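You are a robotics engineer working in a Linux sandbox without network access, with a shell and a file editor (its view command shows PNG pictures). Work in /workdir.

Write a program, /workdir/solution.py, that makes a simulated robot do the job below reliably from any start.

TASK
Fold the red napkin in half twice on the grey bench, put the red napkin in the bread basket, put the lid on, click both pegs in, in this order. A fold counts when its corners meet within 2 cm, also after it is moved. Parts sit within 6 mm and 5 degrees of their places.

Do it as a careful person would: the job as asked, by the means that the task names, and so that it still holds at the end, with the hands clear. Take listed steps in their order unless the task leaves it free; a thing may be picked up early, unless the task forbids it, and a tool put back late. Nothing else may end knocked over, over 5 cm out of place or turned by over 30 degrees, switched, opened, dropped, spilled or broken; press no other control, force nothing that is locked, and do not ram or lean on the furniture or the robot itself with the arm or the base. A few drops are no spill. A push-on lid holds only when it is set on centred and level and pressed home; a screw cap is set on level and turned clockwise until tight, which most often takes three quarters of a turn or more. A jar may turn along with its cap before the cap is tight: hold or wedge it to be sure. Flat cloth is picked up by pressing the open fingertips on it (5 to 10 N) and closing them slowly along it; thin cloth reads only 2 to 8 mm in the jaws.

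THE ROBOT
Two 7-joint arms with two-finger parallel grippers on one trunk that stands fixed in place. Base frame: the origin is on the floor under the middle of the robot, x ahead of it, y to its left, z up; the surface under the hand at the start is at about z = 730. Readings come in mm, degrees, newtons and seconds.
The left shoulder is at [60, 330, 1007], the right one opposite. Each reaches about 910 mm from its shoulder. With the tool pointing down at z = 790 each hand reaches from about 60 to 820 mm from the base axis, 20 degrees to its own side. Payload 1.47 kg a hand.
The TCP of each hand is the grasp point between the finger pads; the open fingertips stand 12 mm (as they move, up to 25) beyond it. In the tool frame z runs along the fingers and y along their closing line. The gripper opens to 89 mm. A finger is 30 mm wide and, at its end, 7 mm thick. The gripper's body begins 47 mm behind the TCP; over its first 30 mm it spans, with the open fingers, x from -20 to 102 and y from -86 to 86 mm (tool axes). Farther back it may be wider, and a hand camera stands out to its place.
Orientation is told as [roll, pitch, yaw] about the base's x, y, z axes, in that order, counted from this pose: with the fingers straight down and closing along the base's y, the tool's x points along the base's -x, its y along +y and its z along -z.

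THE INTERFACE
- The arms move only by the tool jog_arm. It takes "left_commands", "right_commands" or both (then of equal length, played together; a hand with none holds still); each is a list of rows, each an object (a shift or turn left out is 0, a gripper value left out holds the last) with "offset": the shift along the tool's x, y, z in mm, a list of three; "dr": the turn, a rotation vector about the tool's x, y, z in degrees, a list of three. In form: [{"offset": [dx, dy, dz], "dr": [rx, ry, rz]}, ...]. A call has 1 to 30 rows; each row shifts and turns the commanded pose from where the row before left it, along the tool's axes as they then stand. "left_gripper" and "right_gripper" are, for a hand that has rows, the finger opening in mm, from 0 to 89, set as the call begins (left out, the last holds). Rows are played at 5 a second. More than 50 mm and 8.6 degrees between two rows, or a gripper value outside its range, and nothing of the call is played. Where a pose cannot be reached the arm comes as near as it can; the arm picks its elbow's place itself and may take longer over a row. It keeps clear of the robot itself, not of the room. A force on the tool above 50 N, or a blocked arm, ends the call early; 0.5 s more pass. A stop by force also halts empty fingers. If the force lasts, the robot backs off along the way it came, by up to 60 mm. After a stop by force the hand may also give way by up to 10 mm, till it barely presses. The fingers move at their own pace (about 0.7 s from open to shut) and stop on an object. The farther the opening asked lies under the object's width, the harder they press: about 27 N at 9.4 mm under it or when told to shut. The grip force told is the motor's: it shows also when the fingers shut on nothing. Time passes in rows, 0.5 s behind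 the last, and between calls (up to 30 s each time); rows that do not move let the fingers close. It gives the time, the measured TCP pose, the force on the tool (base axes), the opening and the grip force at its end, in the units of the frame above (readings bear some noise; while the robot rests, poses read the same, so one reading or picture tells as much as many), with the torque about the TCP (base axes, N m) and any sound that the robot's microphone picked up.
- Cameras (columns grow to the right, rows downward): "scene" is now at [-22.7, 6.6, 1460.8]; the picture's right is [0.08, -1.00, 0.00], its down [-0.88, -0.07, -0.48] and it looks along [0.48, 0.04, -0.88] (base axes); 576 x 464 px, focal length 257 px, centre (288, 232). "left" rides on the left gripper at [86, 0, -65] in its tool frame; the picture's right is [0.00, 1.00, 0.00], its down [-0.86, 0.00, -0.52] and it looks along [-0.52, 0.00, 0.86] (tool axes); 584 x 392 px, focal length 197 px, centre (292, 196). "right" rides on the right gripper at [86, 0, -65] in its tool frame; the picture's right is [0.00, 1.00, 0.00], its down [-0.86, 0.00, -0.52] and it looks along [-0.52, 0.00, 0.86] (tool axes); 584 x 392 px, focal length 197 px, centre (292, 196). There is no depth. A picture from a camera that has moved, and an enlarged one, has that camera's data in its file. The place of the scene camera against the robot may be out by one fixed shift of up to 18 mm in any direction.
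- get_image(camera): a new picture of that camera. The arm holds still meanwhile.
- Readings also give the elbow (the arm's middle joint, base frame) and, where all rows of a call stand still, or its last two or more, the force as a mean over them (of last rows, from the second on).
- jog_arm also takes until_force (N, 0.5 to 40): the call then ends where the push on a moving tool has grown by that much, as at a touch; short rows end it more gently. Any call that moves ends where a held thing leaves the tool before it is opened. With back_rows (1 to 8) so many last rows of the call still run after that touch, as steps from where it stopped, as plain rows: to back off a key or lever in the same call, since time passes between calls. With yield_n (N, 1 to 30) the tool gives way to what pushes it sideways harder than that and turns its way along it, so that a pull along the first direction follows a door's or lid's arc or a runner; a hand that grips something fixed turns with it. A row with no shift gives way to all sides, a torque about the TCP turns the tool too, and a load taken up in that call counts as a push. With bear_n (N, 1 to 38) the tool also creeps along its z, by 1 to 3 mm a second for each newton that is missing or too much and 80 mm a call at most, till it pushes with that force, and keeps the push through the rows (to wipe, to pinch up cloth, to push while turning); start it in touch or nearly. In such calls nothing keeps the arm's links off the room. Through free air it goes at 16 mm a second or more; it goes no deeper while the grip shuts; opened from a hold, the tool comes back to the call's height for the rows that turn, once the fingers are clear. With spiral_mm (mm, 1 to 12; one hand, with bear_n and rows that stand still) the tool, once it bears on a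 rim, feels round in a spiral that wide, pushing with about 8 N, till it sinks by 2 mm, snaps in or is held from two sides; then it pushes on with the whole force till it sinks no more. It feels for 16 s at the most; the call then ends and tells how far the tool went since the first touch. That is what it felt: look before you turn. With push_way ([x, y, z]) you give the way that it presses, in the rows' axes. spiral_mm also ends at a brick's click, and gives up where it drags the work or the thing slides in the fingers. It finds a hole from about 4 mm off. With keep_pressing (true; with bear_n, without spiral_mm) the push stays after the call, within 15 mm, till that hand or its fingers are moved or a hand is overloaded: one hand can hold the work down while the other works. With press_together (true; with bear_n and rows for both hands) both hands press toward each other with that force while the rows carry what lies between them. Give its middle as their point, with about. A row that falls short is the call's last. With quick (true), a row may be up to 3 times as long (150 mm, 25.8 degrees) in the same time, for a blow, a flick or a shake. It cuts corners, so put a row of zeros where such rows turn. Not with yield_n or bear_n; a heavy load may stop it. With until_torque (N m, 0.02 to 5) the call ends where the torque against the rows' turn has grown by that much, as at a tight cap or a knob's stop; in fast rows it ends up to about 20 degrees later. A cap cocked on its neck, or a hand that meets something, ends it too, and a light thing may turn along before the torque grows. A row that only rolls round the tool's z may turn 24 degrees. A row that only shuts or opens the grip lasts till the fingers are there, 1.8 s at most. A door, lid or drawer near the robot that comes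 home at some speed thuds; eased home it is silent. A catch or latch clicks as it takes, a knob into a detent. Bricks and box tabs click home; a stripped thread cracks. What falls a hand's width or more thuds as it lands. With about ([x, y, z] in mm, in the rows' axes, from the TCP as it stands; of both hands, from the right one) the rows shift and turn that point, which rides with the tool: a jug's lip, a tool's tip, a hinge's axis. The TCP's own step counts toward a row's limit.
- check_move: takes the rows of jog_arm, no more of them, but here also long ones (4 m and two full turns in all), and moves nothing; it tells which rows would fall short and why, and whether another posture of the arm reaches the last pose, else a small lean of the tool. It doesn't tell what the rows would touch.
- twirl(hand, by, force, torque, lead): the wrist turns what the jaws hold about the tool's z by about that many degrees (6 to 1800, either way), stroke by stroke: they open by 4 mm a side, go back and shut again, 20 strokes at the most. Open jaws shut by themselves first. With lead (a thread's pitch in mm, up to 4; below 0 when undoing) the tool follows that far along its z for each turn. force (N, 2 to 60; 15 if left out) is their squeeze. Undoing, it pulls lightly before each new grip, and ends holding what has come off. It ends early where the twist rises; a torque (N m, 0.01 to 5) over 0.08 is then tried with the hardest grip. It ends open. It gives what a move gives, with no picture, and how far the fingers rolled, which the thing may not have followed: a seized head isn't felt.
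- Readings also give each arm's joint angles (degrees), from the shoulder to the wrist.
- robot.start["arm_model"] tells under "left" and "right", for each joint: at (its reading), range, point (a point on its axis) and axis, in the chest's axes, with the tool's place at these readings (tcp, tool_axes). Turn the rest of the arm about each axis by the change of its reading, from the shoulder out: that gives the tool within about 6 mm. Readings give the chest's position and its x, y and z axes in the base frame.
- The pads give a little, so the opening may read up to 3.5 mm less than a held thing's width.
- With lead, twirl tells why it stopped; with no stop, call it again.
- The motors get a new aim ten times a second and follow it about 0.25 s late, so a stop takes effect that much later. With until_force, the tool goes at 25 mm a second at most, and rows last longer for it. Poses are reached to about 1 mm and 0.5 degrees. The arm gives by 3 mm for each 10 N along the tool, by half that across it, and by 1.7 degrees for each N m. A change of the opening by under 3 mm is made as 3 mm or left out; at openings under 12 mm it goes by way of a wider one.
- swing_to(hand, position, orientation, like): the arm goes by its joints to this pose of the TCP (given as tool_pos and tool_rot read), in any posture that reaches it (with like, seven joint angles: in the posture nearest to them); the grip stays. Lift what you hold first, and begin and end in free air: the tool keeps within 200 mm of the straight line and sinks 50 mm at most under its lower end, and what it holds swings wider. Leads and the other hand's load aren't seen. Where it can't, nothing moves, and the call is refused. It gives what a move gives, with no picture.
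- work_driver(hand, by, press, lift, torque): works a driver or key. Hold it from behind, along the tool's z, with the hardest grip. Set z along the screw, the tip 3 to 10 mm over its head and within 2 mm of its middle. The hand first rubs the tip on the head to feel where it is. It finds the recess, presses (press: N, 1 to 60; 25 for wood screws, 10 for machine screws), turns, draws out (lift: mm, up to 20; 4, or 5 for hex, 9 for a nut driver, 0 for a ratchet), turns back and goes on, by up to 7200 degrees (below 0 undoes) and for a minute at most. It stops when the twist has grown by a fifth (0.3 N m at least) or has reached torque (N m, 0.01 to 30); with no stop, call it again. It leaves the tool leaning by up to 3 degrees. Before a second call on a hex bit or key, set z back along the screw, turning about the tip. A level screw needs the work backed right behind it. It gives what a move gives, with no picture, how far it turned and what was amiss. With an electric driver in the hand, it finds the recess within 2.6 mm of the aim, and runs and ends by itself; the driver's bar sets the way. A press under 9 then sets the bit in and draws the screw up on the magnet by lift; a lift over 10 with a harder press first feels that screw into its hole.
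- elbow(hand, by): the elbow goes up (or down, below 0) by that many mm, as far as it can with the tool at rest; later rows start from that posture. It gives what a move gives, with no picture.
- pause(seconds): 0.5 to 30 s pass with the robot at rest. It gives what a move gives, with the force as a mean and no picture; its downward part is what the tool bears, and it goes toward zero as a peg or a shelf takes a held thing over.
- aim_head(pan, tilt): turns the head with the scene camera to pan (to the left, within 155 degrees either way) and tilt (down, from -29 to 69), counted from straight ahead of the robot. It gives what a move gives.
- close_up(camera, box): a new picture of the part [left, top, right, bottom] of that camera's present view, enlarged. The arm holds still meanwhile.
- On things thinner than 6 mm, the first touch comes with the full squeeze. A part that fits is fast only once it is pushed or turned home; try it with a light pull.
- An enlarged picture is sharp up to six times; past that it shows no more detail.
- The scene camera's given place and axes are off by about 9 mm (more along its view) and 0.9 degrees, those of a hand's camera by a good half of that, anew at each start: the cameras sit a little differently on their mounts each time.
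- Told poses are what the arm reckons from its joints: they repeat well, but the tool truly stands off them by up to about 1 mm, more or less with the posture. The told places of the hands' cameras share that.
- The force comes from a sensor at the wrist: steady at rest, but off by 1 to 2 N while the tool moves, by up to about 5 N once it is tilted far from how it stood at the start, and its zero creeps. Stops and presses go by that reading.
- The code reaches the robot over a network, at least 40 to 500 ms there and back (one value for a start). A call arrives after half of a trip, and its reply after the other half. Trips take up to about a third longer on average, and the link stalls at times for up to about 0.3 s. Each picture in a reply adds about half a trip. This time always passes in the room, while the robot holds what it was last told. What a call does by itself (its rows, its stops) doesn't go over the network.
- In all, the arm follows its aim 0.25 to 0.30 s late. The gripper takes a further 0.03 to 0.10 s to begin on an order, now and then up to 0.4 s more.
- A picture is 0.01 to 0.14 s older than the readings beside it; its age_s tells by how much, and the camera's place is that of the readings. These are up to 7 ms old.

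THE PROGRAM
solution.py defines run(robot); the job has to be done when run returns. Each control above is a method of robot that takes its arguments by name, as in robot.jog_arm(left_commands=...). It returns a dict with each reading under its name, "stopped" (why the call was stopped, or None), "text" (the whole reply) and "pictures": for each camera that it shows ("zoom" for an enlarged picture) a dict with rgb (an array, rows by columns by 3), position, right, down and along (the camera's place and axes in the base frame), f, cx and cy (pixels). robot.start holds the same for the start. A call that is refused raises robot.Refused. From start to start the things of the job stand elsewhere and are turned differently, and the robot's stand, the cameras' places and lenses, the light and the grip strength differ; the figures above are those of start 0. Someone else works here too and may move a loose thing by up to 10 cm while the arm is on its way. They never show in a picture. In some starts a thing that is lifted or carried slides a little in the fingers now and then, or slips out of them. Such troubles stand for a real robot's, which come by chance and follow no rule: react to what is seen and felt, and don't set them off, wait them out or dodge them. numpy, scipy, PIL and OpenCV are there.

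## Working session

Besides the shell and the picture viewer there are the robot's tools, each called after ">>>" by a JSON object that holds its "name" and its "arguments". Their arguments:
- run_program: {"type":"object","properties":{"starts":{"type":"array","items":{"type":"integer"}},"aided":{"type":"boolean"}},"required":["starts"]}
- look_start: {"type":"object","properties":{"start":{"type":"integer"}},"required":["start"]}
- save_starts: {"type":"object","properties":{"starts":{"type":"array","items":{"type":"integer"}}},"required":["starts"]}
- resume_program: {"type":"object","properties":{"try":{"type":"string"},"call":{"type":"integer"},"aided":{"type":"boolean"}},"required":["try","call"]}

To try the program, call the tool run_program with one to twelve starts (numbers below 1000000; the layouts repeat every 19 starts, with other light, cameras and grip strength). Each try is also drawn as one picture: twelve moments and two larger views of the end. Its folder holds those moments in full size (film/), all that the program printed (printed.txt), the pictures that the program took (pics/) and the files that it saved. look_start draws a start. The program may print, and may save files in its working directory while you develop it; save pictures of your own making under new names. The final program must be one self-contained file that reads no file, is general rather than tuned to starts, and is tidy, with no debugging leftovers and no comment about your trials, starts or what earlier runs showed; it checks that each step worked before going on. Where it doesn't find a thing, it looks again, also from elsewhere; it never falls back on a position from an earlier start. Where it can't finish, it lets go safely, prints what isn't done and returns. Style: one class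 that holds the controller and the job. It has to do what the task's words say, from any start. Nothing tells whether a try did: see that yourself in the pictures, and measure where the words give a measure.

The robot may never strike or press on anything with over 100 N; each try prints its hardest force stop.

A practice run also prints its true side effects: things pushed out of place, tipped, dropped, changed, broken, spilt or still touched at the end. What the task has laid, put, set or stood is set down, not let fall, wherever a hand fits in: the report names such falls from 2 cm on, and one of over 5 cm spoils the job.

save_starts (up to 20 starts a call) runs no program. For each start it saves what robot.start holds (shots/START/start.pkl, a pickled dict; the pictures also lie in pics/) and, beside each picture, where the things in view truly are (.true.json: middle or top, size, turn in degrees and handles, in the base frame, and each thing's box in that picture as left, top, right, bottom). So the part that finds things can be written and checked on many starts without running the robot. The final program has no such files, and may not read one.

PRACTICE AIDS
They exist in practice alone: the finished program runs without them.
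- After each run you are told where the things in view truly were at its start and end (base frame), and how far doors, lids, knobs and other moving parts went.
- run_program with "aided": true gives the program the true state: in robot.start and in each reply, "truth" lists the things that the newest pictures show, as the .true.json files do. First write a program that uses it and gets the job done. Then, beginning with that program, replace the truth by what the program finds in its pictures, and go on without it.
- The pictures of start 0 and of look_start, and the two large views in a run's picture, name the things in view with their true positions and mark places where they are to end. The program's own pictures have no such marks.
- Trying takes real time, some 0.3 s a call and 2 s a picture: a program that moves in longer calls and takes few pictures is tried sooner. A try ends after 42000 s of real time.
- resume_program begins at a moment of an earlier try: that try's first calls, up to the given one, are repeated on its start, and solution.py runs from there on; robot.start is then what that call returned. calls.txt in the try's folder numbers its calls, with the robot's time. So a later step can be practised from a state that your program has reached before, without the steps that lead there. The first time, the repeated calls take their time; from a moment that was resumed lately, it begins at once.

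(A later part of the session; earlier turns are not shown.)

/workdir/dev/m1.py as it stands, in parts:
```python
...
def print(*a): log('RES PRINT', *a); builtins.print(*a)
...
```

```bash
cd /workdir; cat src/f_cloth.py
```

```text
    # ------------------------------------------------------------ room for the napkin

    def plan_zone(self):
        """Choose the middle of the square on which the napkin is spread, between the basket and the lid."""
        xy, near = self.bench_grid(4.).xy.reshape(-1, 2), self.wall - BENCH_DEPTH
        right = xy[weave_distance(xy, self.basket) < 0, 1].max()
        left = xy[weave_distance(xy, self.lid) < 0, 1].min()
        x, y = max(near + 185, 370 + near / 2), max(right + 195, min(0, left - 230))
        if self.rack and self.rack.centre[1] - 46 < y + 195:
            y = max(self.rack.centre[1] - 241, (right + self.rack.centre[1] - 46) / 2)
        self.zone = at((x, y))
        self.lane = xy[(abs(xy[:, 1] - y) < 205) & (xy[:, 0] < x + 270)][::7]

    def view_napkin(self):
        """Map the napkin from above, wherever it lies."""
        centre = at(self.heap.mean(0)) if len(self.heap) else self.zone
        for _ in range(3):
            hand = hand_for(centre)
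            other = HANDS[hand == 'left']
            self.travel({hand: self.viewpoint(hand, centre, 480), other: self.rest_pose(other)}, settle=2)
            view, grid = self.picture(hand, centre, 245), make_grid(centre, (290, 250), 1.2)
            napkin = map_napkin(view, grid)
            if napkin and napkin.whole:
                self.heap = grid.xy[napkin.mask][::40]
                self.note_pegs(view, grid)
                return napkin
            points = find_napkin(self.picture(hand), self.bench_grid())
            if not len(points):
                break
            centre = at((points.min(0) + points.max(0)) / 2)
        raise RuntimeError('the napkin is not seen')

    def clear_zone(self, napkin):
        """Move one thing that is in the napkin's way, if there is any. Gives whether there was."""
        if weave_distance(self.lane, self.lid).min() < 0:
            spot = self.free_spot(['left'], 168, lambda xy: np.linalg.norm(xy - self.lid.centre[:2], axis=1), [self.lid], 135, 170)
            if spot is not None:
                self.measure_lid('left')
                self.carry_lid('left', spot)
                return True
        room = lambda peg, points: np.linalg.norm(points - peg.centre[:2], axis=1).min()
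        pegs = [peg for peg in self.pegs if room(peg, self.lane) < 35 or room(peg, self.heap) < 50]
        if not pegs:
            return False
        peg = max(pegs, key=lambda peg: room(peg, self.heap))
        if room(peg, self.heap) < 32:
            self.uncover(napkin, peg)
            return True
        hand = 'left' if norm((peg.centre - SHOULDER['left'])[:2]) < 690 or peg.centre[1] > 0 else 'right'
        peg = self.examine(hand, peg)
        if not peg.whole:
            self.lay_peg(hand, peg)
            return True
        spot = self.free_spot([hand], 48, lambda xy: np.linalg.norm(xy - peg.centre[:2], axis=1), [peg], 80, 150)
        if spot is None:
            raise RuntimeError('there is no room for a peg')
        self.move_peg(hand, peg, spot)
        return True

    def uncover(self, napkin, peg):
        """Lift the napkin off a peg that it touches."""
        away = unit(napkin.centre - at(peg.centre))
        inner = self.heap[np.linalg.norm(self.heap - peg.centre[:2], axis=1) > 55]
        place = at(inner[np.argmin(np.linalg.norm(inner - (peg.centre + 45 * away)[:2], axis=1))])
        hand = 'left' if place[1] > -20 else 'right'
        pose = min((self.cloth_pose(hand, place, bearing(away) + turn) for turn in (0, 180)), key=lambda pose: self.strain(hand, pose, 50))
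        self.make_room(hand, place)
        self.pinch({hand: pose}, 50, 8)
        self.go({hand: [shifted(pose, UP * 60 + 25 * away), shifted(pose, UP * 60 + 85 * away), shifted(pose, UP * 25 + 95 * away)]}, step=25.)
        self.let_go(hand, 60, 90.)

    # ------------------------------------------------------------ holding cloth

    def cloth_pose(self, hand, place, yaw, leans=(), uneven=2.):
        """A pose with both fingertips about level that leans at least as far as each of leans says."""
        pose = self.aim(hand, place, yaw, 50, uneven)
        lean = pose.lean
        for least in leans:
            lean = lean + max(0, norm(least) - lean @ unit(least)) * unit(least)
        return make_pose(place, pose.yaw, lean)

    def press(self, poses, opening, force):
        """Set the fingertips on the napkin and bear on it."""
        low = {hand: skimming(pose, opening, 2) for hand, pose in poses.items()}
        self.travel({hand: shifted(pose, UP * 22) for hand, pose in low.items()}, grip=opening, height=95.)
        self.move(low, step=6., until_force=force)
        for _ in range(5):
            self.hold(poses, 2, bear_n=force)
            if all(self.force(hand)[2] > force / 2 for hand in poses):
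                break

    def pinch(self, poses, opening, force):
        """Press the open fingertips on the napkin and close them along it."""
        self.press(poses, opening, force)
        if self.hold(poses, 1, grip=0, bear_n=force, limit=True):
            self.hold(poses, 1, grip=0, bear_n=force)
        self.taken.update(poses)
        self.move({hand: shifted(self.pose(hand), UP * 12) for hand in poses})
        if not all(.6 < self.opening(hand) < 17 for hand in poses):
            raise RuntimeError('the napkin was not caught')

    def pair_poses(self, centre, height, gap, askew, turn=0., pitch=0., uneven=40.):
        """Both hands side by side about centre, facing along turn, the fingers pitched that way.

        They close across the line between them, cameras outside, but for the turn that askew gives for each.
        """
        ways = {hand: -SIDE[hand] * heading(turn + 90) for hand in HANDS}
        return {hand: self.cloth_pose(hand, at(centre - way * gap / 2, height), bearing(way) + askew[hand],
                                      [lean_apart(gap) * way, pitch * heading(turn)], uneven) for hand, way in ways.items()}

    def both(self, stations, **options):
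        """Take both hands through pairs of poses."""
        self.go({hand: [station[hand] for station in stations] for hand in HANDS}, within=25., **options)

    # ------------------------------------------------------------ spreading the napkin

    def pair_grips(self, holds):
        """Ways for both hands to take two holds, with their costs."""
        places = [hold.place if hold.inward is None else hold.place + 20 * hold.corner * hold.way + 10 * hold.inward for hold in holds]
        line = places[0] - places[1]
        turn, gap = wrap(bearing(line) - 90), norm(line)
        if abs(turn) > 105 or min(place[0] for place in places) < self.wall - BENCH_DEPTH + 15:
            return
        for flipped in [()] + [('left',), ('right',)] * (gap > 225) + [HANDS] * (gap > 290):
            cost, poses, turned = .2 * max(0, abs(turn) - 55) + 3 * len(flipped), {}, {}
            for hand, hold, place in zip(HANDS, holds, places):
                turned[hand] = -SIDE[hand] * 180 * (hand in flipped)
                square, middle = 180 + SIDE[hand] * 90 + turn, bearing(outward(hand, place)) + 180
                bent, most = wrap(bearing(hold.way) - square), np.clip(gap - 110, 15, 65)
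                yaw = np.clip(square + np.clip(bent, -most, most) + turned[hand], middle - 160, middle + 160)
                poses[hand] = self.cloth_pose(hand, place, yaw, [lean_apart(gap) * heading(yaw - turned[hand])])
                cost += .5 * abs(square + bent + turned[hand] - yaw) + self.strain(hand, shifted(poses[hand], UP * 3), 50)
                cost += 3 * max(0, abs(square - turn + turned[hand] - 180 + SIDE[hand] * 30) - 160)
            left, right = (hull(poses[hand], 50) @ unit(line) for hand in HANDS)
            cost += 5 * max(0, 10 - left.min() + right.max())
            spare = sum(20 if hold.corner else 17 for hold in holds)
            yield cost, SimpleNamespace(poses=poses, askew=turned, reach=NAPKIN - 4 - spare, edge=holds[0].inward is not None)

    def choose_holds(self, napkin, doubt):
        """The best grip to lift the napkin with, and the way along x to lay it.

        That way keeps the same face down. An edge that led the last time is passed over; doubt adds chance.
        """
        choices = []
        for merit, holds in sorted(find_holds(napkin), key=lambda pair: -pair[0])[:25]:
            merit += doubt * self.chance.random()
            for a, b in (holds, holds[::-1]):
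                way = 1 if (napkin.centre - a.place) @ across(a.place - b.place) > 0 else -1
                again = way == self.way and unit(a.place - b.place)[1] > .8
                choices += [(merit - cost - 25 * again, grip, way) for cost, grip in self.pair_grips((a, b))]
        if not choices:
            raise RuntimeError('the napkin shows no places to lift it by')
        return max(choices, key=lambda choice: choice[0])[1:]

    def spread(self, napkin, doubt):
        """Lift the napkin with both hands, draw it taut and lay it out with a long drag."""
        grip, way = self.choose_holds(napkin, doubt)
        gap = norm(grip.poses['left'].tip - grip.poses['right'].tip)
        pair = lambda x, height, gap: self.pair_poses(vec(x, self.zone[1], 0), height, gap, grip.askew)
        length = NAPKIN - 10 + 35 * (gap < 230)
        end = max(self.zone[0] + (190 if grip.edge else 150) * way, self.wall - BENCH_DEPTH + (30 if grip.edge else 70))
        start, top = np.clip(end - way * (length + 70), 270, min(790, self.wall - 110)), length + 20
        self.pinch(grip.poses, 50, 8)
        lifted = pair(start, top, gap)
        stations = [{hand: self.hover(hand, self.pose(hand), 50, 0) for hand in HANDS}]
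        for share in (.25, .5, .75):
            stations.append({hand: self.hover(hand, between(stations[0][hand], lifted[hand], share), 0, 0) for hand in HANDS})
            apart = stations[-1]['left'].tip - stations[-1]['right'].tip
            for hand in HANDS:
                stations[-1][hand].tip += SIDE[hand] * (gap * unit(apart) - apart) / 2
        self.heap, self.way = self.zone[None, :2], way
        self.both(stations + [lifted], step=35.)
        if gap < grip.reach - 8 and all(self.opening(hand) > .6 for hand in HANDS):
            self.move(pair(start, top, grip.reach + 6), step=10., until_force=3.5)
            gap = min(norm(self.pose('left').tip - self.pose('right').tip) - 3, grip.reach)
        else:
            self.hold(HANDS, 4)
        path = (start + way * 50, top - 35), (start + way * (top - 60), 45), (end, 14)
        self.both([pair(x, height, gap) for x, height in path], step=35.)
        self.hold(HANDS, 1, grip=60)
        self.both([pair(end + way * 10, 70, gap)])

    def smooth(self, napkin, way):
        """Press on one edge of the napkin and draw it that way along x, which rolls out what lies folded under it."""
        inner = napkin.grid.xy[morph(napkin.mask, cv2.MORPH_ERODE, 14 / napkin.grid.step)]
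        ends = {hand: inner[np.argmax(inner @ vec(way, SIDE[hand] * .5))] for hand in HANDS}
        line = ends['left'] - ends['right']
        places = {hand: inner[np.argmin(np.linalg.norm(inner - ends[hand] + SIDE[hand] * .12 * line - vec(5 * way, 0), axis=1))] for hand in HANDS}
        line, middle = at(places['left']) - at(places['right']), at(places['left'] + places['right']) * vec(.5, .5, 1)
        goal = middle + vec(100 * way, np.clip(self.zone[1] - napkin.centre[1], -20, 20), 0)
        goal[0] = np.clip(goal[0], self.wall - BENCH_DEPTH + 20, min(self.wall - 100, 830))
        pair = lambda middle, line: self.pair_poses(middle, 0, norm(line), dict.fromkeys(HANDS, 0), bearing(line) - 90)
        first, last = pair(middle, line), pair(goal, norm(line) * unit(line * vec(.4, 1, 0)))
        if line[1] < 130 or abs(line[0]) > 90 or any(self.strain(hand, poses[hand], 0) > 30 for poses in (first, last) for hand in HANDS):
            return
        self.press(first, 0, 4)
        self.move({hand: shifted(self.pose(hand), last[hand].tip - first[hand].tip) for hand in HANDS}, step=12., bear_n=4)
        self.go({hand: self.hover(hand, self.pose(hand), 50, 0) for hand in HANDS}, within=25.)
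        self.heap = self.zone[None, :2]

    # ------------------------------------------------------------ folding

    def crowding(self, points):
        """How badly cloth at these points would meet things or leave the bench (0: not at all)."""
        room = np.min([self.clearance(points), points[:, 0] - self.wall + BENCH_DEPTH, self.wall - points[:, 0]], 0)
        return 4 * max(0, 15 - room.min())

    def lay_fold(self, poses, wanted, turn, askew, pitch):
        """Lift the napkin by the ridge that both hands hold, and lay both halves down together.

        The fold leads, against the way turn, and the napkin's middle ends near the place wanted.
        """
        def laid(goal, along, height, share=1.):
            return self.pair_poses(goal - along * heading(turn), height, gap, askew, turn, pitch * share)

        def cost(goal):
            stations = laid(goal, -140, 170, .4), laid(goal, -5, 45), laid(goal, end, low), laid(goal, 95, low, .7)
            return (.1 * norm(goal - wanted) + self.crowding(goal + swept)
                    + sum(self.strain(hand, pose, wide) for poses in stations for hand, pose in poses.items()))

        left, right = (at(poses[hand].tip) for hand in HANDS)
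        gap, centre, first = norm(left - right), (left + right) / 2, wrap(bearing(left - right) - 90)
        wide, hang, end = 44 - pitch / 3.5, (NAPKIN - RIDGE) / 2, 88 - RIDGE / 2
        low = max(10, 7 + max(BENCH_Z - hull(pose, wide)[:, 2].min() for pose in laid(wanted, end, 0).values()))
        swept = np.array([u * heading(turn) + v * (gap / 2 + 25) * heading(turn + 90)
                          for u in range(-90, 140, 20) for v in np.linspace(-1, 1, 15)])
        goal = min((wanted + vec(x, y, 0) for x in range(-100, 61, 20) for y in range(-60, 61, 20)), key=cost)
        start = goal + 140 * heading(turn)
        stations = [self.pair_poses(centre + share * (start - centre), hang + 34, gap, askew, first + share * (turn - first))
                    for share in (0, .33, .67, 1)]
        self.heap = goal[None, :2]
        self.both([{hand: shifted(pose, UP * 100) for hand, pose in poses.items()}] + stations, step=25., settle=4)
        self.hanging()
        path = (-135, hang + 14, .4), (-85, hang - 16, .7), (end - 70, 45), (end - 25, max(30, low)), (end, low)
        self.both([laid(goal, *step) for step in path], step=25.)
        self.hold(HANDS, 1, grip=wide)
        self.both([laid(goal, 95, low, .7), laid(goal, 105, 80, .3)], step=20.)

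    def hanging(self):
        if min(self.opening(hand) for hand in HANDS) < .6:
            raise RuntimeError('the napkin slipped out')

    def ridge_poses(self, left, right, askew):
        """Both hands closing across the line through two places on the bench."""
        return self.pair_poses((left + right) / 2, 0, norm(left - right), askew, wrap(bearing(left - right) - 90), uneven=2.)

    def fold_once(self, middles):
        """Pinch up the middle line of the spread napkin and fold it there."""
        askew = {'left': -180, 'right': 0}
        poses = self.ridge_poses(*(middles[hand].place + 20 * middles[hand].way for hand in HANDS), askew)
        self.pinch(poses, RIDGE, 8)
        self.lay_fold(poses, self.zone + vec(10, 0, 0), FIRST_FOLD, askew, 0)

    def fold_again(self, napkin):
        """Fold the halved napkin across its middle.

        A pinch takes both layers only where they are joined. So the right hand pinches the fold and draws
        it aside, which raises a ridge in both layers, and the left hand closes on the open end of that ridge.
        """
        centre, way, _ = bounding_box(napkin, FIRST_FOLD)
        u, v = (napkin.outline - centre[:2]) @ way[:2], (napkin.outline - centre[:2]) @ across(way)[:2]
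        fold, rim = (np.median(u[(abs(v) < 40) & (side * u > 0)]) for side in (-1, 1))
        askew = dict.fromkeys(HANDS, 0)
        poses = self.ridge_poses(centre + (rim - 27) * way, centre + (fold + 22) * way, askew)
        self.make_room('right', poses['right'].tip)
        self.pinch({'right': poses['right']}, RIDGE, 12)
        low = {'left': skimming(poses['left'], 0, 14), 'right': shifted(poses['right'], UP * 15)}
        self.travel({'left': shifted(low['left'], UP * 20)}, grip=RIDGE)
        self.both([low, {hand: shifted(pose, -38 * way) for hand, pose in low.items()}], step=10., settle=1)
        self.hold(['left'], 1, grip=0)
        poses = {hand: shifted(pose, -38 * way) for hand, pose in poses.items()}
        self.taken.update(poses)
        self.lay_fold(poses, self.zone + vec(85, 0, 0), 0, askew, 40)

    # ------------------------------------------------------------ into the basket, and out of it

    def put_napkin(self, napkin):
        """Scoop up the closed corner of the twice folded napkin, and draw it over a corner of the basket into it."""
        centre, way, sizes = bounding_box(napkin, 0)
        out = -unit(way + across(way))
        place = centre - (sizes[0] / 2 - 4) * way - (sizes[1] / 2 - 4) * across(way) - 27 * out
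        basket, options = self.basket.centre, []
        for entry in (heading(self.basket.yaw + turn) for turn in (45, 135, 225, 315)):
            toward = bearing(basket - 215 * entry - place)
            bends = wrap(toward - bearing(out)), wrap(bearing(entry) - toward)
            for flip in (0, 180):
                pick = self.cloth_pose('right', place, bearing(out) + flip)
                aim = lambda along, height, entry=entry, yaw=pick.yaw + sum(bends): self.aim('right', at(basket + along * entry, height), yaw, 89)
                cost = abs(bends[0]) + abs(bends[1]) + 400 * (abs(aim(0, 0).yaw - pick.yaw - sum(bends)) > 1)
                cost += self.strain('right', shifted(pick, UP * 3), 89) + sum(self.strain('right', aim(*step), 30, [self.basket]) for step in ((-215, 105), (105, 25)))
                options.append((cost, pick, aim))
        _, pick, aim = min(options, key=lambda option: option[0])
        self.make_room('right', place)
        self.pinch({'right': pick}, 89, 8)
        self.go({'right': [shifted(pick, UP * 40 + 15 * out), aim(-215, 105), aim(-60, 90)]}, step=22.)
        self.heap = basket[None, :2]
        self.go({'right': [aim(60, 45), aim(108, 25), aim(95, 10)]}, step=18.)
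        self.let_go('right', 50, 90.)

    def fetch_napkin(self, napkin):
        """Bring a napkin that lies in or on the basket back to the bench."""
        inner = napkin.grid.xy[morph(napkin.mask, cv2.MORPH_ERODE, 12 / napkin.grid.step)][::7]
        depth = box_distance(inner, self.basket.centre, self.basket.yaw, (BASKET_INNER, BASKET_INNER))
        place = at(inner[np.argmax(np.minimum(abs(depth + 10), 70) - 20 * (depth > 0) + .02 * inner[:, 1])])
        inside = weave_distance(place, self.basket) < 0
        poses = [self.cloth_pose('right', at(place, 4 * inside), self.basket.yaw + turn) for turn in (0, 90, 180, 270)]
        pose = min(poses, key=lambda pose: self.strain('right', shifted(pose, UP * 3), 50, [self.basket] * int(inside))
                   + .1 * wrist_yaw('right', place, pose.yaw)[1])
        self.make_room('right', self.zone + vec(0, 60, 0))
        self.pinch({'right': pose}, 50, 8)
        self.taken['right'] = self.cloth_pose('right', self.zone, pose.yaw)
        stations = [self.hover('right', pose, 150, 0), self.aim('right', at(self.zone + vec(100, -40, 0), 330), pose.yaw),
                    self.aim('right', at(self.zone + vec(60, 0, 0), 200), pose.yaw), self.aim('right', at(self.zone - vec(70, 0, 0), 18), pose.yaw)]
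        self.heap = self.zone[None, :2]
        self.go({'right': stations}, step=30., within=25.)
        self.let_go('right', 60, 90.)
```

```bash
cd /workdir; cat dev/debug.py dev/m1.py dev/ed.py res.sh lg.sh dev/layers.py dev/seq.py dev/tags.py dev/zoomc.py dev/lib.py dev/looks.py
```

```text
import os, builtins, time, pickle, traceback, glob
_log = open('log.txt', 'a', buffering=1)
np.set_printoptions(suppress=True, linewidth=200, precision=1)
def log(*a): builtins.print(*a, file=_log)
class Proxy:
    def __init__(s, robot): s.r = robot; s.start = robot.start; s.Refused = robot.Refused; s.n = 0; s.t = 0; s.truth = robot.start.get('truth'); s.job = None
    def __getattr__(s, name):
        f = getattr(s.r, name)
        def call(**kw):
            import sys
            fr = sys._getframe(1); names = []
            while fr and len(names) < 7:
                if fr.f_code.co_name not in ('jog', 'move', 'go', 'run', 'attempt', '_pic', '_ch', '_pi', '_vn', '_hg', '_wk', 'work', 'both', 'main', '<module>', '<dictcomp>', '<listcomp>', '<lambda>') and fr.f_code.co_filename.endswith('solution.py'): names.append(fr.f_code.co_name)
                fr = fr.f_back
            t = time.time(); o = f(**kw); s.n += 1; s.t = o.get('time_s', s.t)
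            if o.get('truth'): s.truth = o['truth']
            txt = f"#{s.n} {s.t:.1f} r{time.time()-t:.1f} {'/'.join(names[::-1][-4:])} {name[:4]} " + ' '.join(f'{k}={v if not isinstance(v, list) or "commands" not in k else len(v)}'.replace('_commands', '').replace('_gripper', 'G') for k, v in kw.items())
            for h in HANDS:
                if h + '_commands' in kw or kw.get('hand') == h:
                    R = Rotation.from_euler('xyz', o[h + '_tool_rot'], degrees=True).as_matrix() @ TOOL_DOWN; y, l = yaw_and_lean(R)
                    txt += f"\n      {h[0]} {np.array(o[h+'_tool_pos'])+TIP*R[:,2]} y{y:.0f} l{l[:2].round()} F{o[h+'_ft_force']}{o[h+'_torque'] if 'bear_n' in kw else ''} o{o[h+'_opening']}/{o[h+'_finger_force']:.0f} J{np.round(o[h+'_joint angles']).astype(int).tolist()}"
            if name not in ('close_up', 'get_image'):
                for l in o['text'].split('\n'):
                    if l and not l.startswith(('time_s', 'left_', 'right_', 'chest', 'head', 'left joints allow', 'right joints allow')): txt += '\n      > ' + l[:260]
            else:
                s.last = o
            log(txt)
            return o
        return call
def mark(job, tag):
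    d = {k: v for k, v in vars(job).items() if k not in ('robot', 'state', '_view')}
    pickle.dump(d, open(f'state_{tag}.pkl', 'wb')); log('MARK', tag, 'call', job.robot.n, 't', job.robot.t)
def restore(job, path):
    vars(job).update(pickle.load(open(path, 'rb')))
    if 'left_tool_pos' not in job.state: job.state.update(job.robot.pause(seconds=.5))
def start_no(): return int(os.getcwd().split('start')[-1].split('_')[0])
def truth(job, name):
    return [t for t in job.robot.truth or [] if t['name'] == name and 'centre' in t]
def run(robot):
    job = Job(Proxy(robot))
    try: main(job)
    except Exception as e:
        log(traceback.format_exc()); builtins.print('ERR', str(e)[:80])

_looks = []
def keep(job, tag, view=None, **more):
    """save the newest picture with truth"""
    view = view or job._view; t = [t for t in job.robot.truth or [] if t['name'] == 'red napkin']; t = t[0] if t else None
    v = SimpleNamespace(**vars(view)); v.rgb = cv2.imencode('.png', view.rgb[:, :, ::-1])[1]
    _looks.append(dict(tag=tag, view=v, truth=t, call=job.robot.n, t=job.robot.t, zone=job.zone, **more)); pickle.dump(_looks, open('looks.pkl', 'wb'))
    if t:
        Q = np.array(t['own_corners']); d = lambda a, b: int(norm(Q[a] - Q[b]))
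        log('RES', tag, 'call', job.robot.n, 't', round(job.robot.t), 'sides', d(0, 1), d(1, 2), d(2, 3), d(3, 0), 'diag', d(0, 2), d(1, 3), 'open', t['lies_open'], 'top', t['top_z'] - 730)
    else: log('RES', tag, 'call', job.robot.n, 't', round(job.robot.t))
_picture = Job.picture
def _pic(job, *a, **k):
    job._view = _picture(job, *a, **k); return job._view
Job.picture = _pic
_choose = Job.choose_holds
def _ch(job, *a):
    g, way = _choose(job, *a); poses = g.poses; log('RES holds', g.askew, way, [(p.tip[:2].round(), round(p.yaw), p.lean[:2].round()) for p in poses.values()])
    if _looks: _looks[-1]['spots'] = list(poses.values()); pickle.dump(_looks, open('looks.pkl', 'wb'))
    return g, way
Job.choose_holds = _ch

def own(job):
    job.robot.get_image(camera='scene'); t = truth(job, 'red napkin')
    return np.array(t[0]['own_corners']) if t else None
def where(job, tag):
    Q = own(job)
    if Q is not None:
        t = truth(job, 'red napkin')[0]
        log('RES', tag, (Q - [0, 0, 730]).astype(int).tolist(), 'max', int(spatial.distance.pdist(Q).max()), 'open', t['lies_open'], 'top', t['top_z'] - 730, 'op', job.opening('left'), job.opening('right'))
    return Q

_pinch = Job.pinch
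def _pi(job, poses, *a):
    try: _pinch(job, poses, *a)
    finally:
        log('RES op', [job.opening(h) for h in poses])
        if getattr(job, 'verbose', 0): where(job, 'pinched'); tips(job, 'pinched', list(poses))
Job.pinch = _pi

_tips = []
def tips(job, tag, hands=('right',)):
    for h in hands:
        L = job.lens[h]; (u, v), f = L.centre, L.f
        rgb = job.robot.close_up(camera=h, box=[int(u - .5 * f), int(v - .1 * f), int(u + .5 * f), int(v + .57 * f)])['pictures']['zoom']['rgb']
        im = np.ascontiguousarray(np.asarray(rgb)[:, :, ::-1]); cv2.putText(im, f'{tag} {h[0]} {job.opening(h)}', (4, 22), 0, .8, (0, 255, 255), 2)
        _tips.append(im); cv2.imwrite('tip_%02d.png' % len(_tips), im)
T0 = time.time()
def print(*a): log('RES PRINT', *a); builtins.print(*a)
class Enough(Exception): pass
def pairs(job):
    t = truth(job, 'red napkin')
    if not t: return None
    return spatial.distance.squareform(spatial.distance.pdist(np.array(t[0]['own_corners'])))
def neat(job, kind, nap):
    hand = hand_for(nap.centre); whole = job._view
    if kind == 'stowed':
        job.locate('right', job.basket); hand = 'right'; whole = job.look('right', at(job.basket.centre, 8), 170, 400)
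    near = job.picture(hand, nap.centre, 195 if kind == 'half' else 135)
    keep(job, kind, near, basket=job.basket); mark(job, kind + str(job.robot.n)); D = pairs(job)
    if D is None: log('RES NO TRUTH'); return True
    e = np.sort(D, 1)[:, 1].max() if kind == 'half' else D.max()
    log('RES ===', kind, int(e))
    return e < {'half': 16, 'quarter': 26, 'stowed': 20}[kind]
Job.neat = neat
_view_napkin = Job.view_napkin
def _vn(job):
    if time.time() - T0 > LIMIT * 60 and job.folds == 0: raise Enough()
    nap = _view_napkin(job); keep(job, 'p%d' % job.passes + 's' * (not job.fresh) if not job.folds else 'f%d' % job.folds); return nap
Job.view_napkin = _vn
_hanging = Job.hanging
def _hg(job): where(job, 'hanging'); _hanging(job)
Job.hanging = _hg
_work = Job.work
def _wk(job, *a):
    ok = _work(job, *a); mark(job, 'part%d' % job.robot.n); log('RES part', ok, 'min', round((time.time() - T0) / 60)); return ok
Job.work = _wk
LIMIT = 45
def main(job): job.run()
def sub(path, old, new, count=1):
    s = open(path).read(); assert s.count(old) >= 1, (path, old[:60]); open(path, 'w').write(s.replace(old, new, count))
def cut(path, start, end, new):
    s = open(path).read(); i = s.index(start); j = s.index(end, i) if end else len(s); open(path, 'w').write(s[:i] + new + s[j:])
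G, H, B, C, D, E, F, J = ['/workdir/src/' + n + '.py' for n in 'a_geometry a_hand b_things c_cloth d_control e_rigid f_cloth g_job'.split()]
#!/bin/bash
# res.sh RUN : one line a start
for d in runs/$1*; do echo -n "${d##*start}: "; grep "RES\|Error" $d/log.txt | grep -v "holds\|RES op\|cleared\|zone\|log(\|hanging\|RES half\|RES quarter\|RES stowed\|RES f[123]" | sed 's/RES //; s/call [0-9]* t [0-9]* sides.*open//; s/ top \([0-9]*\).0//; s/stopped in //; s/PRINT Trying again: /!/; s/=== //; s/call [0-9]* t [0-9]*//' | cut -c1-50 | tr -s ' ' | uniq | tr '\n' '|'; echo; done
#!/bin/bash
# compact log: lg.sh DIR [from-pattern]
grep -v "^#[0-9]* [0-9.]* r[0-9.]* [a-z_/]* \(clos\|get_\)" $1/log.txt | sed 's/ J\[.*//; s/; the commanded pose.*//; s/stopped in row/row/; s/the force on the tool changed by as much as was asked/touch/; s/ r[0-9]*\.[0-9] / /; s/main\///; s/jog_ //; s/l\[ *-\?0\. *-\?0\.\] //' | tr -s ' ' | awk '/^ /{printf "%s", $0; next}{printf "\n%s", $0}' | cut -c1-${2:-230}
# layers.py RUN : corners by layer (bottom .. top) through the folds
import sys; sys.path.insert(0,'/workdir/dev')
from looks import *
for d in sorted(glob.glob(f'runs/{sys.argv[1]}_*')):
    st=d.split('start')[-1]
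    try: L=pickle.load(open(d+'/looks.pkl','rb'))
    except: continue
    order=None
    for k,e in enumerate(L):
        if not e['truth']: continue
        Q=np.array(e['truth']['own_corners']); c=np.array(e['truth']['centre'])
        if e['tag'][0]=='p':
            if k+1<len(L) and L[k+1]['tag']=='f1' and e['truth']['lies_open']>.9:
                a=heading(e.get('ahead',0)); key=lambda i,j:int(np.argmax((Q-c)@(i*a+j*across(a)))); order=[key(1,1),key(-1,1),key(-1,-1),key(1,-1)]
                print(st,'order',order,'flat z',(Q[order,2]-730).astype(int).tolist())
        elif e['tag'] in ('half','quarter','stowed') and order:
            w=heading(60 if e['tag']=='half' else 0 if e['tag']=='quarter' else bearing(Q.mean(0)-c)-45)
            D=spatial.distance.squareform(spatial.distance.pdist(Q)); err=np.sort(D,1)[:,1].max() if e['tag']=='half' else D.max()
            print('    ',e['tag'].ljust(7),int(err),' '.join('(%d,%d,%d)'%((q-c)@w,(q-c)@across(w),q[2]-730) for q in Q[order]))
# seq.py RUN COLS SCALE start[:from[:to]] ... : every look of these starts, one row each
import sys; sys.path.insert(0,'/workdir/dev')
from looks import *
run=sys.argv[1]; cols=int(sys.argv[2]); s=float(sys.argv[3]); ims=[]
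for a in sys.argv[4:]:
    a=a.split(':'); L=[e for e in load(f'runs/{run}_start{a[0]}') if e['tag'][0] in 'pf']
    L=[e for k,e in enumerate(L) if k+1==len(L) or L[k+1]['tag']!=e['tag']]
    L=L[int(a[1]) if a[1:] else 0:int(a[2]) if a[2:] else None][:cols]
    row=[pic(e,a[0],235,s) for e in L]; ims+=row+[np.zeros((4,4,3),np.uint8)]*(cols-len(row))
sheet(ims,cols)
# tags.py RUN COLS SCALE HALF tag,tag starts...
import sys; sys.path.insert(0,'/workdir/dev')
from looks import *
run=sys.argv[1]; cols=int(sys.argv[2]); s=float(sys.argv[3]); half=float(sys.argv[4]); tags=sys.argv[5].split(','); ims=[]
for d in sorted(glob.glob(f'runs/{run}_*')):
    st=d.split('start')[-1]
    if sys.argv[6:] and st not in sys.argv[6:]: continue
    for e in load(d):
        if e['tag'] in tags: ims.append(pic(e,st,half,s))
sheet(ims,cols)
# zoomc.py RUN HALF SCALE COLS start:index:corner ...
import sys; sys.path.insert(0,'/workdir/dev')
from looks import *
run=sys.argv[1]; half=float(sys.argv[2]); s=float(sys.argv[3]); ims=[]
for a in sys.argv[5:]:
    st,tag,n,c=a.split(':'); e=[e for e in load(f'runs/{run}_start{st}') if e['tag']==tag][int(n)]
    g=make_grid(np.array(e['truth']['own_corners'][int(c)]),half,.3); ims.append(draw(e['view'],g,None,e['truth'],a,None,s))
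sheet(ims,int(sys.argv[4]))
import sys,pickle,json,glob,time; sys.path.insert(0,'/workdir/dev')
from dat import *
for _f in sorted(glob.glob('/workdir/src/[a-c]_*.py')): exec(open(_f).read())
show=lambda im:np.ascontiguousarray(np.clip(im[::-1,::-1],0,255).astype(np.uint8))
np.set_printoptions(suppress=True,linewidth=200)
import sys; sys.path.insert(0,'/workdir/dev')
from cv import *
def load(d):
    try: L=pickle.load(open(d+'/looks.pkl','rb'))
    except FileNotFoundError: return []
    for e in L: e['view'].rgb=cv2.imdecode(e['view'].rgb,1)[:,:,::-1].copy()
    return L
def pic(e,tag,half=235,s=.55):
    c=e['truth']['centre'] if e['truth'] else e['zone']; g=make_grid(c,half,1.2); nap=map_napkin(e['view'],g)
    return draw(e['view'],g,nap,e['truth'],tag+' '+e['tag'],e.get('spots'),s)
if __name__=='__main__':
    run=sys.argv[1]; ims=[]; cols=int(sys.argv[2]); s=float(sys.argv[3])
    for st in sys.argv[4:]:
        L=load(f'runs/{run}_start{st}'); L=[e for k,e in enumerate(L) if e['tag'][0]=='p' and (k+1==len(L) or L[k+1]['tag']!=e['tag'])]
        row=[pic(e,st,s=s) for e in L][:cols]; ims+=row+[np.zeros((4,4,3),np.uint8)]*(cols-len(row))
    sheet(ims,cols)
```

```bash
cd /workdir; python3 dev/layers.py 089; ./res.sh 089; cat dev/cv.py dev/dat.py
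```

```text
20 order [0, 3, 2, 1] flat z [1, 1, 1, 9]
     half    6 (84,174,1) (81,169,1) (76,-168,3) (80,-167,5)
     quarter 13 (74,85,1) (81,79,1) (77,80,5) (72,86,8)
     stowed  20 (79,90,5) (81,77,5) (76,75,10) (74,71,12)
21 order [1, 0, 3, 2] flat z [16, 1, 14, 1]
     half    17 (71,163,17) (74,170,1) (79,-169,1) (80,-173,2)
21 order [1, 2, 3, 0] flat z [1, 6, 1, 8]
     half    8 (76,169,1) (75,171,1) (78,-171,4) (81,-169,11)
     quarter 76 (47,101,1) (67,93,1) (104,50,8) (100,61,8)
22 order [1, 0, 3, 2] flat z [15, 1, 7, 1]
     half    19 (74,159,14) (77,173,1) (80,-167,1) (80,-173,1)
22 order [1, 0, 3, 2] flat z [16, 1, 10, 1]
     half    18 (75,161,15) (77,173,1) (80,-170,1) (81,-173,1)
22 order [1, 0, 3, 2] flat z [16, 1, 10, 1]
     half    19 (74,160,15) (76,174,1) (82,-172,1) (81,-172,1)
23 order [1, 0, 3, 2] flat z [4, 1, 1, 8]
     half    7 (81,167,3) (79,174,1) (72,-170,3) (78,-173,7)
     quarter 32 (51,70,0) (80,85,1) (80,83,3) (77,88,8)
24 order [0, 3, 2, 1] flat z [1, 2, 1, 3]
     half    6 (80,173,4) (75,170,3) (77,-172,1) (79,-166,5)
     quarter 11 (73,84,1) (80,80,1) (78,83,2) (72,86,7)
     stowed  20 (75,89,5) (82,70,5) (81,77,9) (72,74,10)
24 order [3, 2, 1, 0] flat z [6, 1, -1, 2]
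     half    6 (79,166,9) (76,171,5) (79,-172,6) (82,-172,7)
     quarter 13 (67,86,1) (77,83,1) (79,85,6) (74,91,7)
     stowed  10 (81,85,7) (82,81,7) (83,77,11) (75,78,13)
25 order [0, 3, 2, 1] flat z [2, 6, 1, 19]
     half    22 (79,171,8) (74,167,7) (79,-175,2) (72,-163,20)
25 order [0, 1, 2, 3] flat z [9, 1, 9, 11]
     half    24 (73,176,8) (75,168,1) (71,-178,1) (80,-157,11)
26 order [1, 0, 3, 2] flat z [1, 1, 1, 1]
     half    7 (81,171,1) (75,176,1) (80,-170,1) (81,-173,1)
     quarter 17 (65,90,1) (79,86,1) (80,82,2) (80,83,3)
     stowed  15 (75,88,9) (83,80,8) (82,74,8) (77,77,8)
27 order [0, 3, 2, 1] flat z [10, 3, 1, 1]
     half    12 (79,170,4) (76,158,1) (79,-174,1) (78,-164,2)
     half    46 (91,-8,1) (70,-19,0) (87,-46,20) (52,-72,3)
28 order [0, 3, 2, 1] flat z [1, 2, 1, 1]
     half    17 (82,178,1) (81,166,1) (69,-179,1) (79,-166,2)
28 order [3, 0, 1, 2] flat z [7, 4, 6, 1]
     half    13 (81,162,7) (72,170,1) (80,-169,1) (81,-171,1)
     quarter 28 (54,73,1) (78,79,1) (81,81,1) (78,84,1)
29 order [0, 3, 2, 1] flat z [1, 1, 1, 1]
     half    7 (79,176,2) (77,169,1) (79,-171,1) (81,-166,1)
     quarter 12 (73,86,1) (81,81,1) (77,85,3) (71,88,3)
     stowed  10 (77,83,5) (83,75,5) (80,80,7) (77,79,8)
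30 order [1, 0, 3, 2] flat z [10, 1, 9, 1]
     half    9 (75,168,11) (72,174,5) (79,-167,1) (81,-172,1)
     quarter 13 (67,86,1) (79,80,1) (78,84,1) (72,90,1)
     stowed  13 (81,76,5) (82,75,6) (80,80,6) (71,83,6)
20: p0s 0.26|p1 0.69|p1s 0.74|p2 0.88|p2s 0.89|p3 0.97|half 6|quarter 13|stowed 20|p0s 0.16|!the napkin was not caught|p1s 0.16|p2 0.29|
21: p0s 0.32|p1 0.77|p1s 0.81|p2 0.98|half 17|p1 0.5|p2 0.52|p3 0.52|p4 0.51|p5 0.57|p6 0.98|half 8|quarter 76|p1 0.48|
22: p0s 0.2|!the peg was missed|p0s 0.2|p1 0.44|p2 0.85|p2s 0.97|p3 0.97|!row 9 (right hand): the arm was blocked; the comm|!row 1 (right hand): the arm was blocked (arm near|p3s 0.98|half 19|p1 0.98|p1s 1.0|half 18|p1 0.97|p1s 1.0|half 19|p1 0.51|p2 0.52|
23: p0s 0.3|!the lid is no longer where it was|p0s 0.3|p1 0.27|p2 0.75|p2s 0.88|p3 0.96|p3s 0.99|half 7|quarter 32|p1 0.28|p2 0.27|p3 0.29|!the napkin was not caught|p4s 0.25|
24: p0s 0.32|p1 0.97|p1s 0.98|half 6|quarter 11|stowed 20|p0s 0.36|!the napkin was not caught|p1s 0.38|p2 0.79|p2s 0.89|p3 0.98|half 6|quarter 13|stowed 10|part True min 46|!the lid slipped out|part True min 50|part True min 53|part True min 57|PRINT The job is done.|
25: p0s 0.27|p1 0.48|p2 0.96|p2s 0.98|half 22|p1 0.49|p2 0.39|p3 0.36|p4 0.41|p5 0.54|p6 0.96|p6s 0.98|half 24|p1 0.97|
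26: p0s 0.31|p1 0.75|p1s 0.82|p2 0.99|p2s 0.99|half 7|quarter 17|stowed 15|part True min 22|!the knob was missed|!a hand does not get to its place|part True min 26|part True min 29|part True min 36|PRINT The job is done.|
27: p0s 0.3|!the peg was missed|p0s 0.3|p1 0.7|p1s 0.78|p2 0.96|p2s 0.99|half 12|!the napkin slipped out|half 46|p1 0.24|!the napkin is not seen|
28: p0s 0.28|p1 0.89|p1s 0.98|half 17|p1 0.51|!the napkin was not caught|p2s 0.37|p3 0.38|p4 0.41|p5 0.43|p6 0.5|p7 0.96|p7s 0.97|half 13|quarter 28|
29: p0s 0.28|p1 0.97|p1s 0.98|half 7|quarter 12|stowed 10|part True min 22|part True min 24|part True min 27|!the peg does not click in|part False min 54|PRINT Not done: click the second peg in|
30: p0s 0.22|p1 0.43|p2 0.97|p2s 0.97|p3 0.99|p3s 0.99|half 9|quarter 13|stowed 13|part True min 27|!the knob was missed|!the lid does not sink onto the basket|part True min 32|!the peg slipped out|part True min 40|!the peg slipped out|part True min 45|PRINT The job is done.|
31: p0s 0.25|p1 0.47|p2 0.67|p2s 0.71|p3 0.95|p3s 0.97|p4 0.97|p4s 1.0|p5 0.97|p5s 1.0|p6 0.97|p6s 1.0|p7 0.99|p7s 1.0|p8 0.98|p8s 0.98|p9 0.98|p9s 1.0|p10 0.99|p10s 1.0|p11 0.97|
from lib import *
def draw(view,grid,nap,truth=None,tag='',spots=None,s=1):
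    im=np.clip(top_view(view,grid,2)[0],0,255).astype(np.uint8); im=cv2.resize(show(im),None,fx=s*grid.step,fy=s*grid.step,interpolation=cv2.INTER_AREA)
    def P(p):
        q=(vec(*grid.shape)-1-cells(grid,p))*s*grid.step; return int(q[1]),int(q[0])
    T=lambda t,p,c:cv2.putText(im,t,p,0,.38,c,1,cv2.LINE_AA)
    if nap is not None:
        for c in find_corners(nap):
            if c.fit<.5: continue
            T(f'{c.fit*100:.0f}',P(c.tip+vec(6,-6,0)),(255,255,0) if c.fit>.72 else (0,0,0))
            if c.fit<.65: continue
            for j in (0,1):
                cv2.line(im,P(c.tip),P(c.tip+25*c.ways[j]),(255,255,255) if c.cream[j] else (0,0,255),1,cv2.LINE_AA)
                for k in follow_edge(nap,c,j): cv2.circle(im,P(k.point),2,(0,255,0) if k.flat>.65 else (255,255,0) if k.flat>.45 else (0,0,0),-1)
    if truth:
        for k,p in enumerate(truth['own_corners']): q=lift_to(view,p,2); cv2.circle(im,P(q),4,(0,255,255),1); T(str(k),P(q+vec(-14,-4,0)),(0,255,255))
    for p in spots or []: cv2.line(im,P(p.tip+25*heading(p.yaw+90)),P(p.tip-25*heading(p.yaw+90)),(255,0,255),2)
    T(tag+(f" a{nap.area/340**2:.2f}" if nap is not None else ''),(2,11),(255,255,255))
    return im
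import pickle,cv2,numpy as np
def loadrun(d):
    L=pickle.load(open(d+'/data.pkl','rb'))
    for e in L:
        e['pic']['rgb']=cv2.imdecode(e['pic']['rgb'],1)[:,:,::-1].copy()
        for k in('position','right','down','along'): e['pic'][k]=np.array(e['pic'][k],float)
    return L
def sheet(ims,cols,out='view/m.png',scale=1):
    ims=[cv2.resize(i,None,fx=scale,fy=scale,interpolation=cv2.INTER_AREA if scale<1 else cv2.INTER_CUBIC) for i in ims]
    h=max(i.shape[0] for i in ims);w=max(i.shape[1] for i in ims);r=(len(ims)+cols-1)//cols
    W=np.zeros((h*r,w*cols,3),np.uint8)
    for k,i in enumerate(ims):
        if i.ndim==2: i=np.dstack([i]*3)
        W[k//cols*h:k//cols*h+i.shape[0],k%cols*w:k%cols*w+i.shape[1]]=i
    cv2.imwrite(out,W[:,:,::-1])
```

```bash
cd /workdir; python3 dev/tags.py 089 6 1.2 125 quarter,stowed; python3 -c "
import cv2; print(cv2.imread('view/m.png').shape)"
```

```text
(903, 1806, 3)
```

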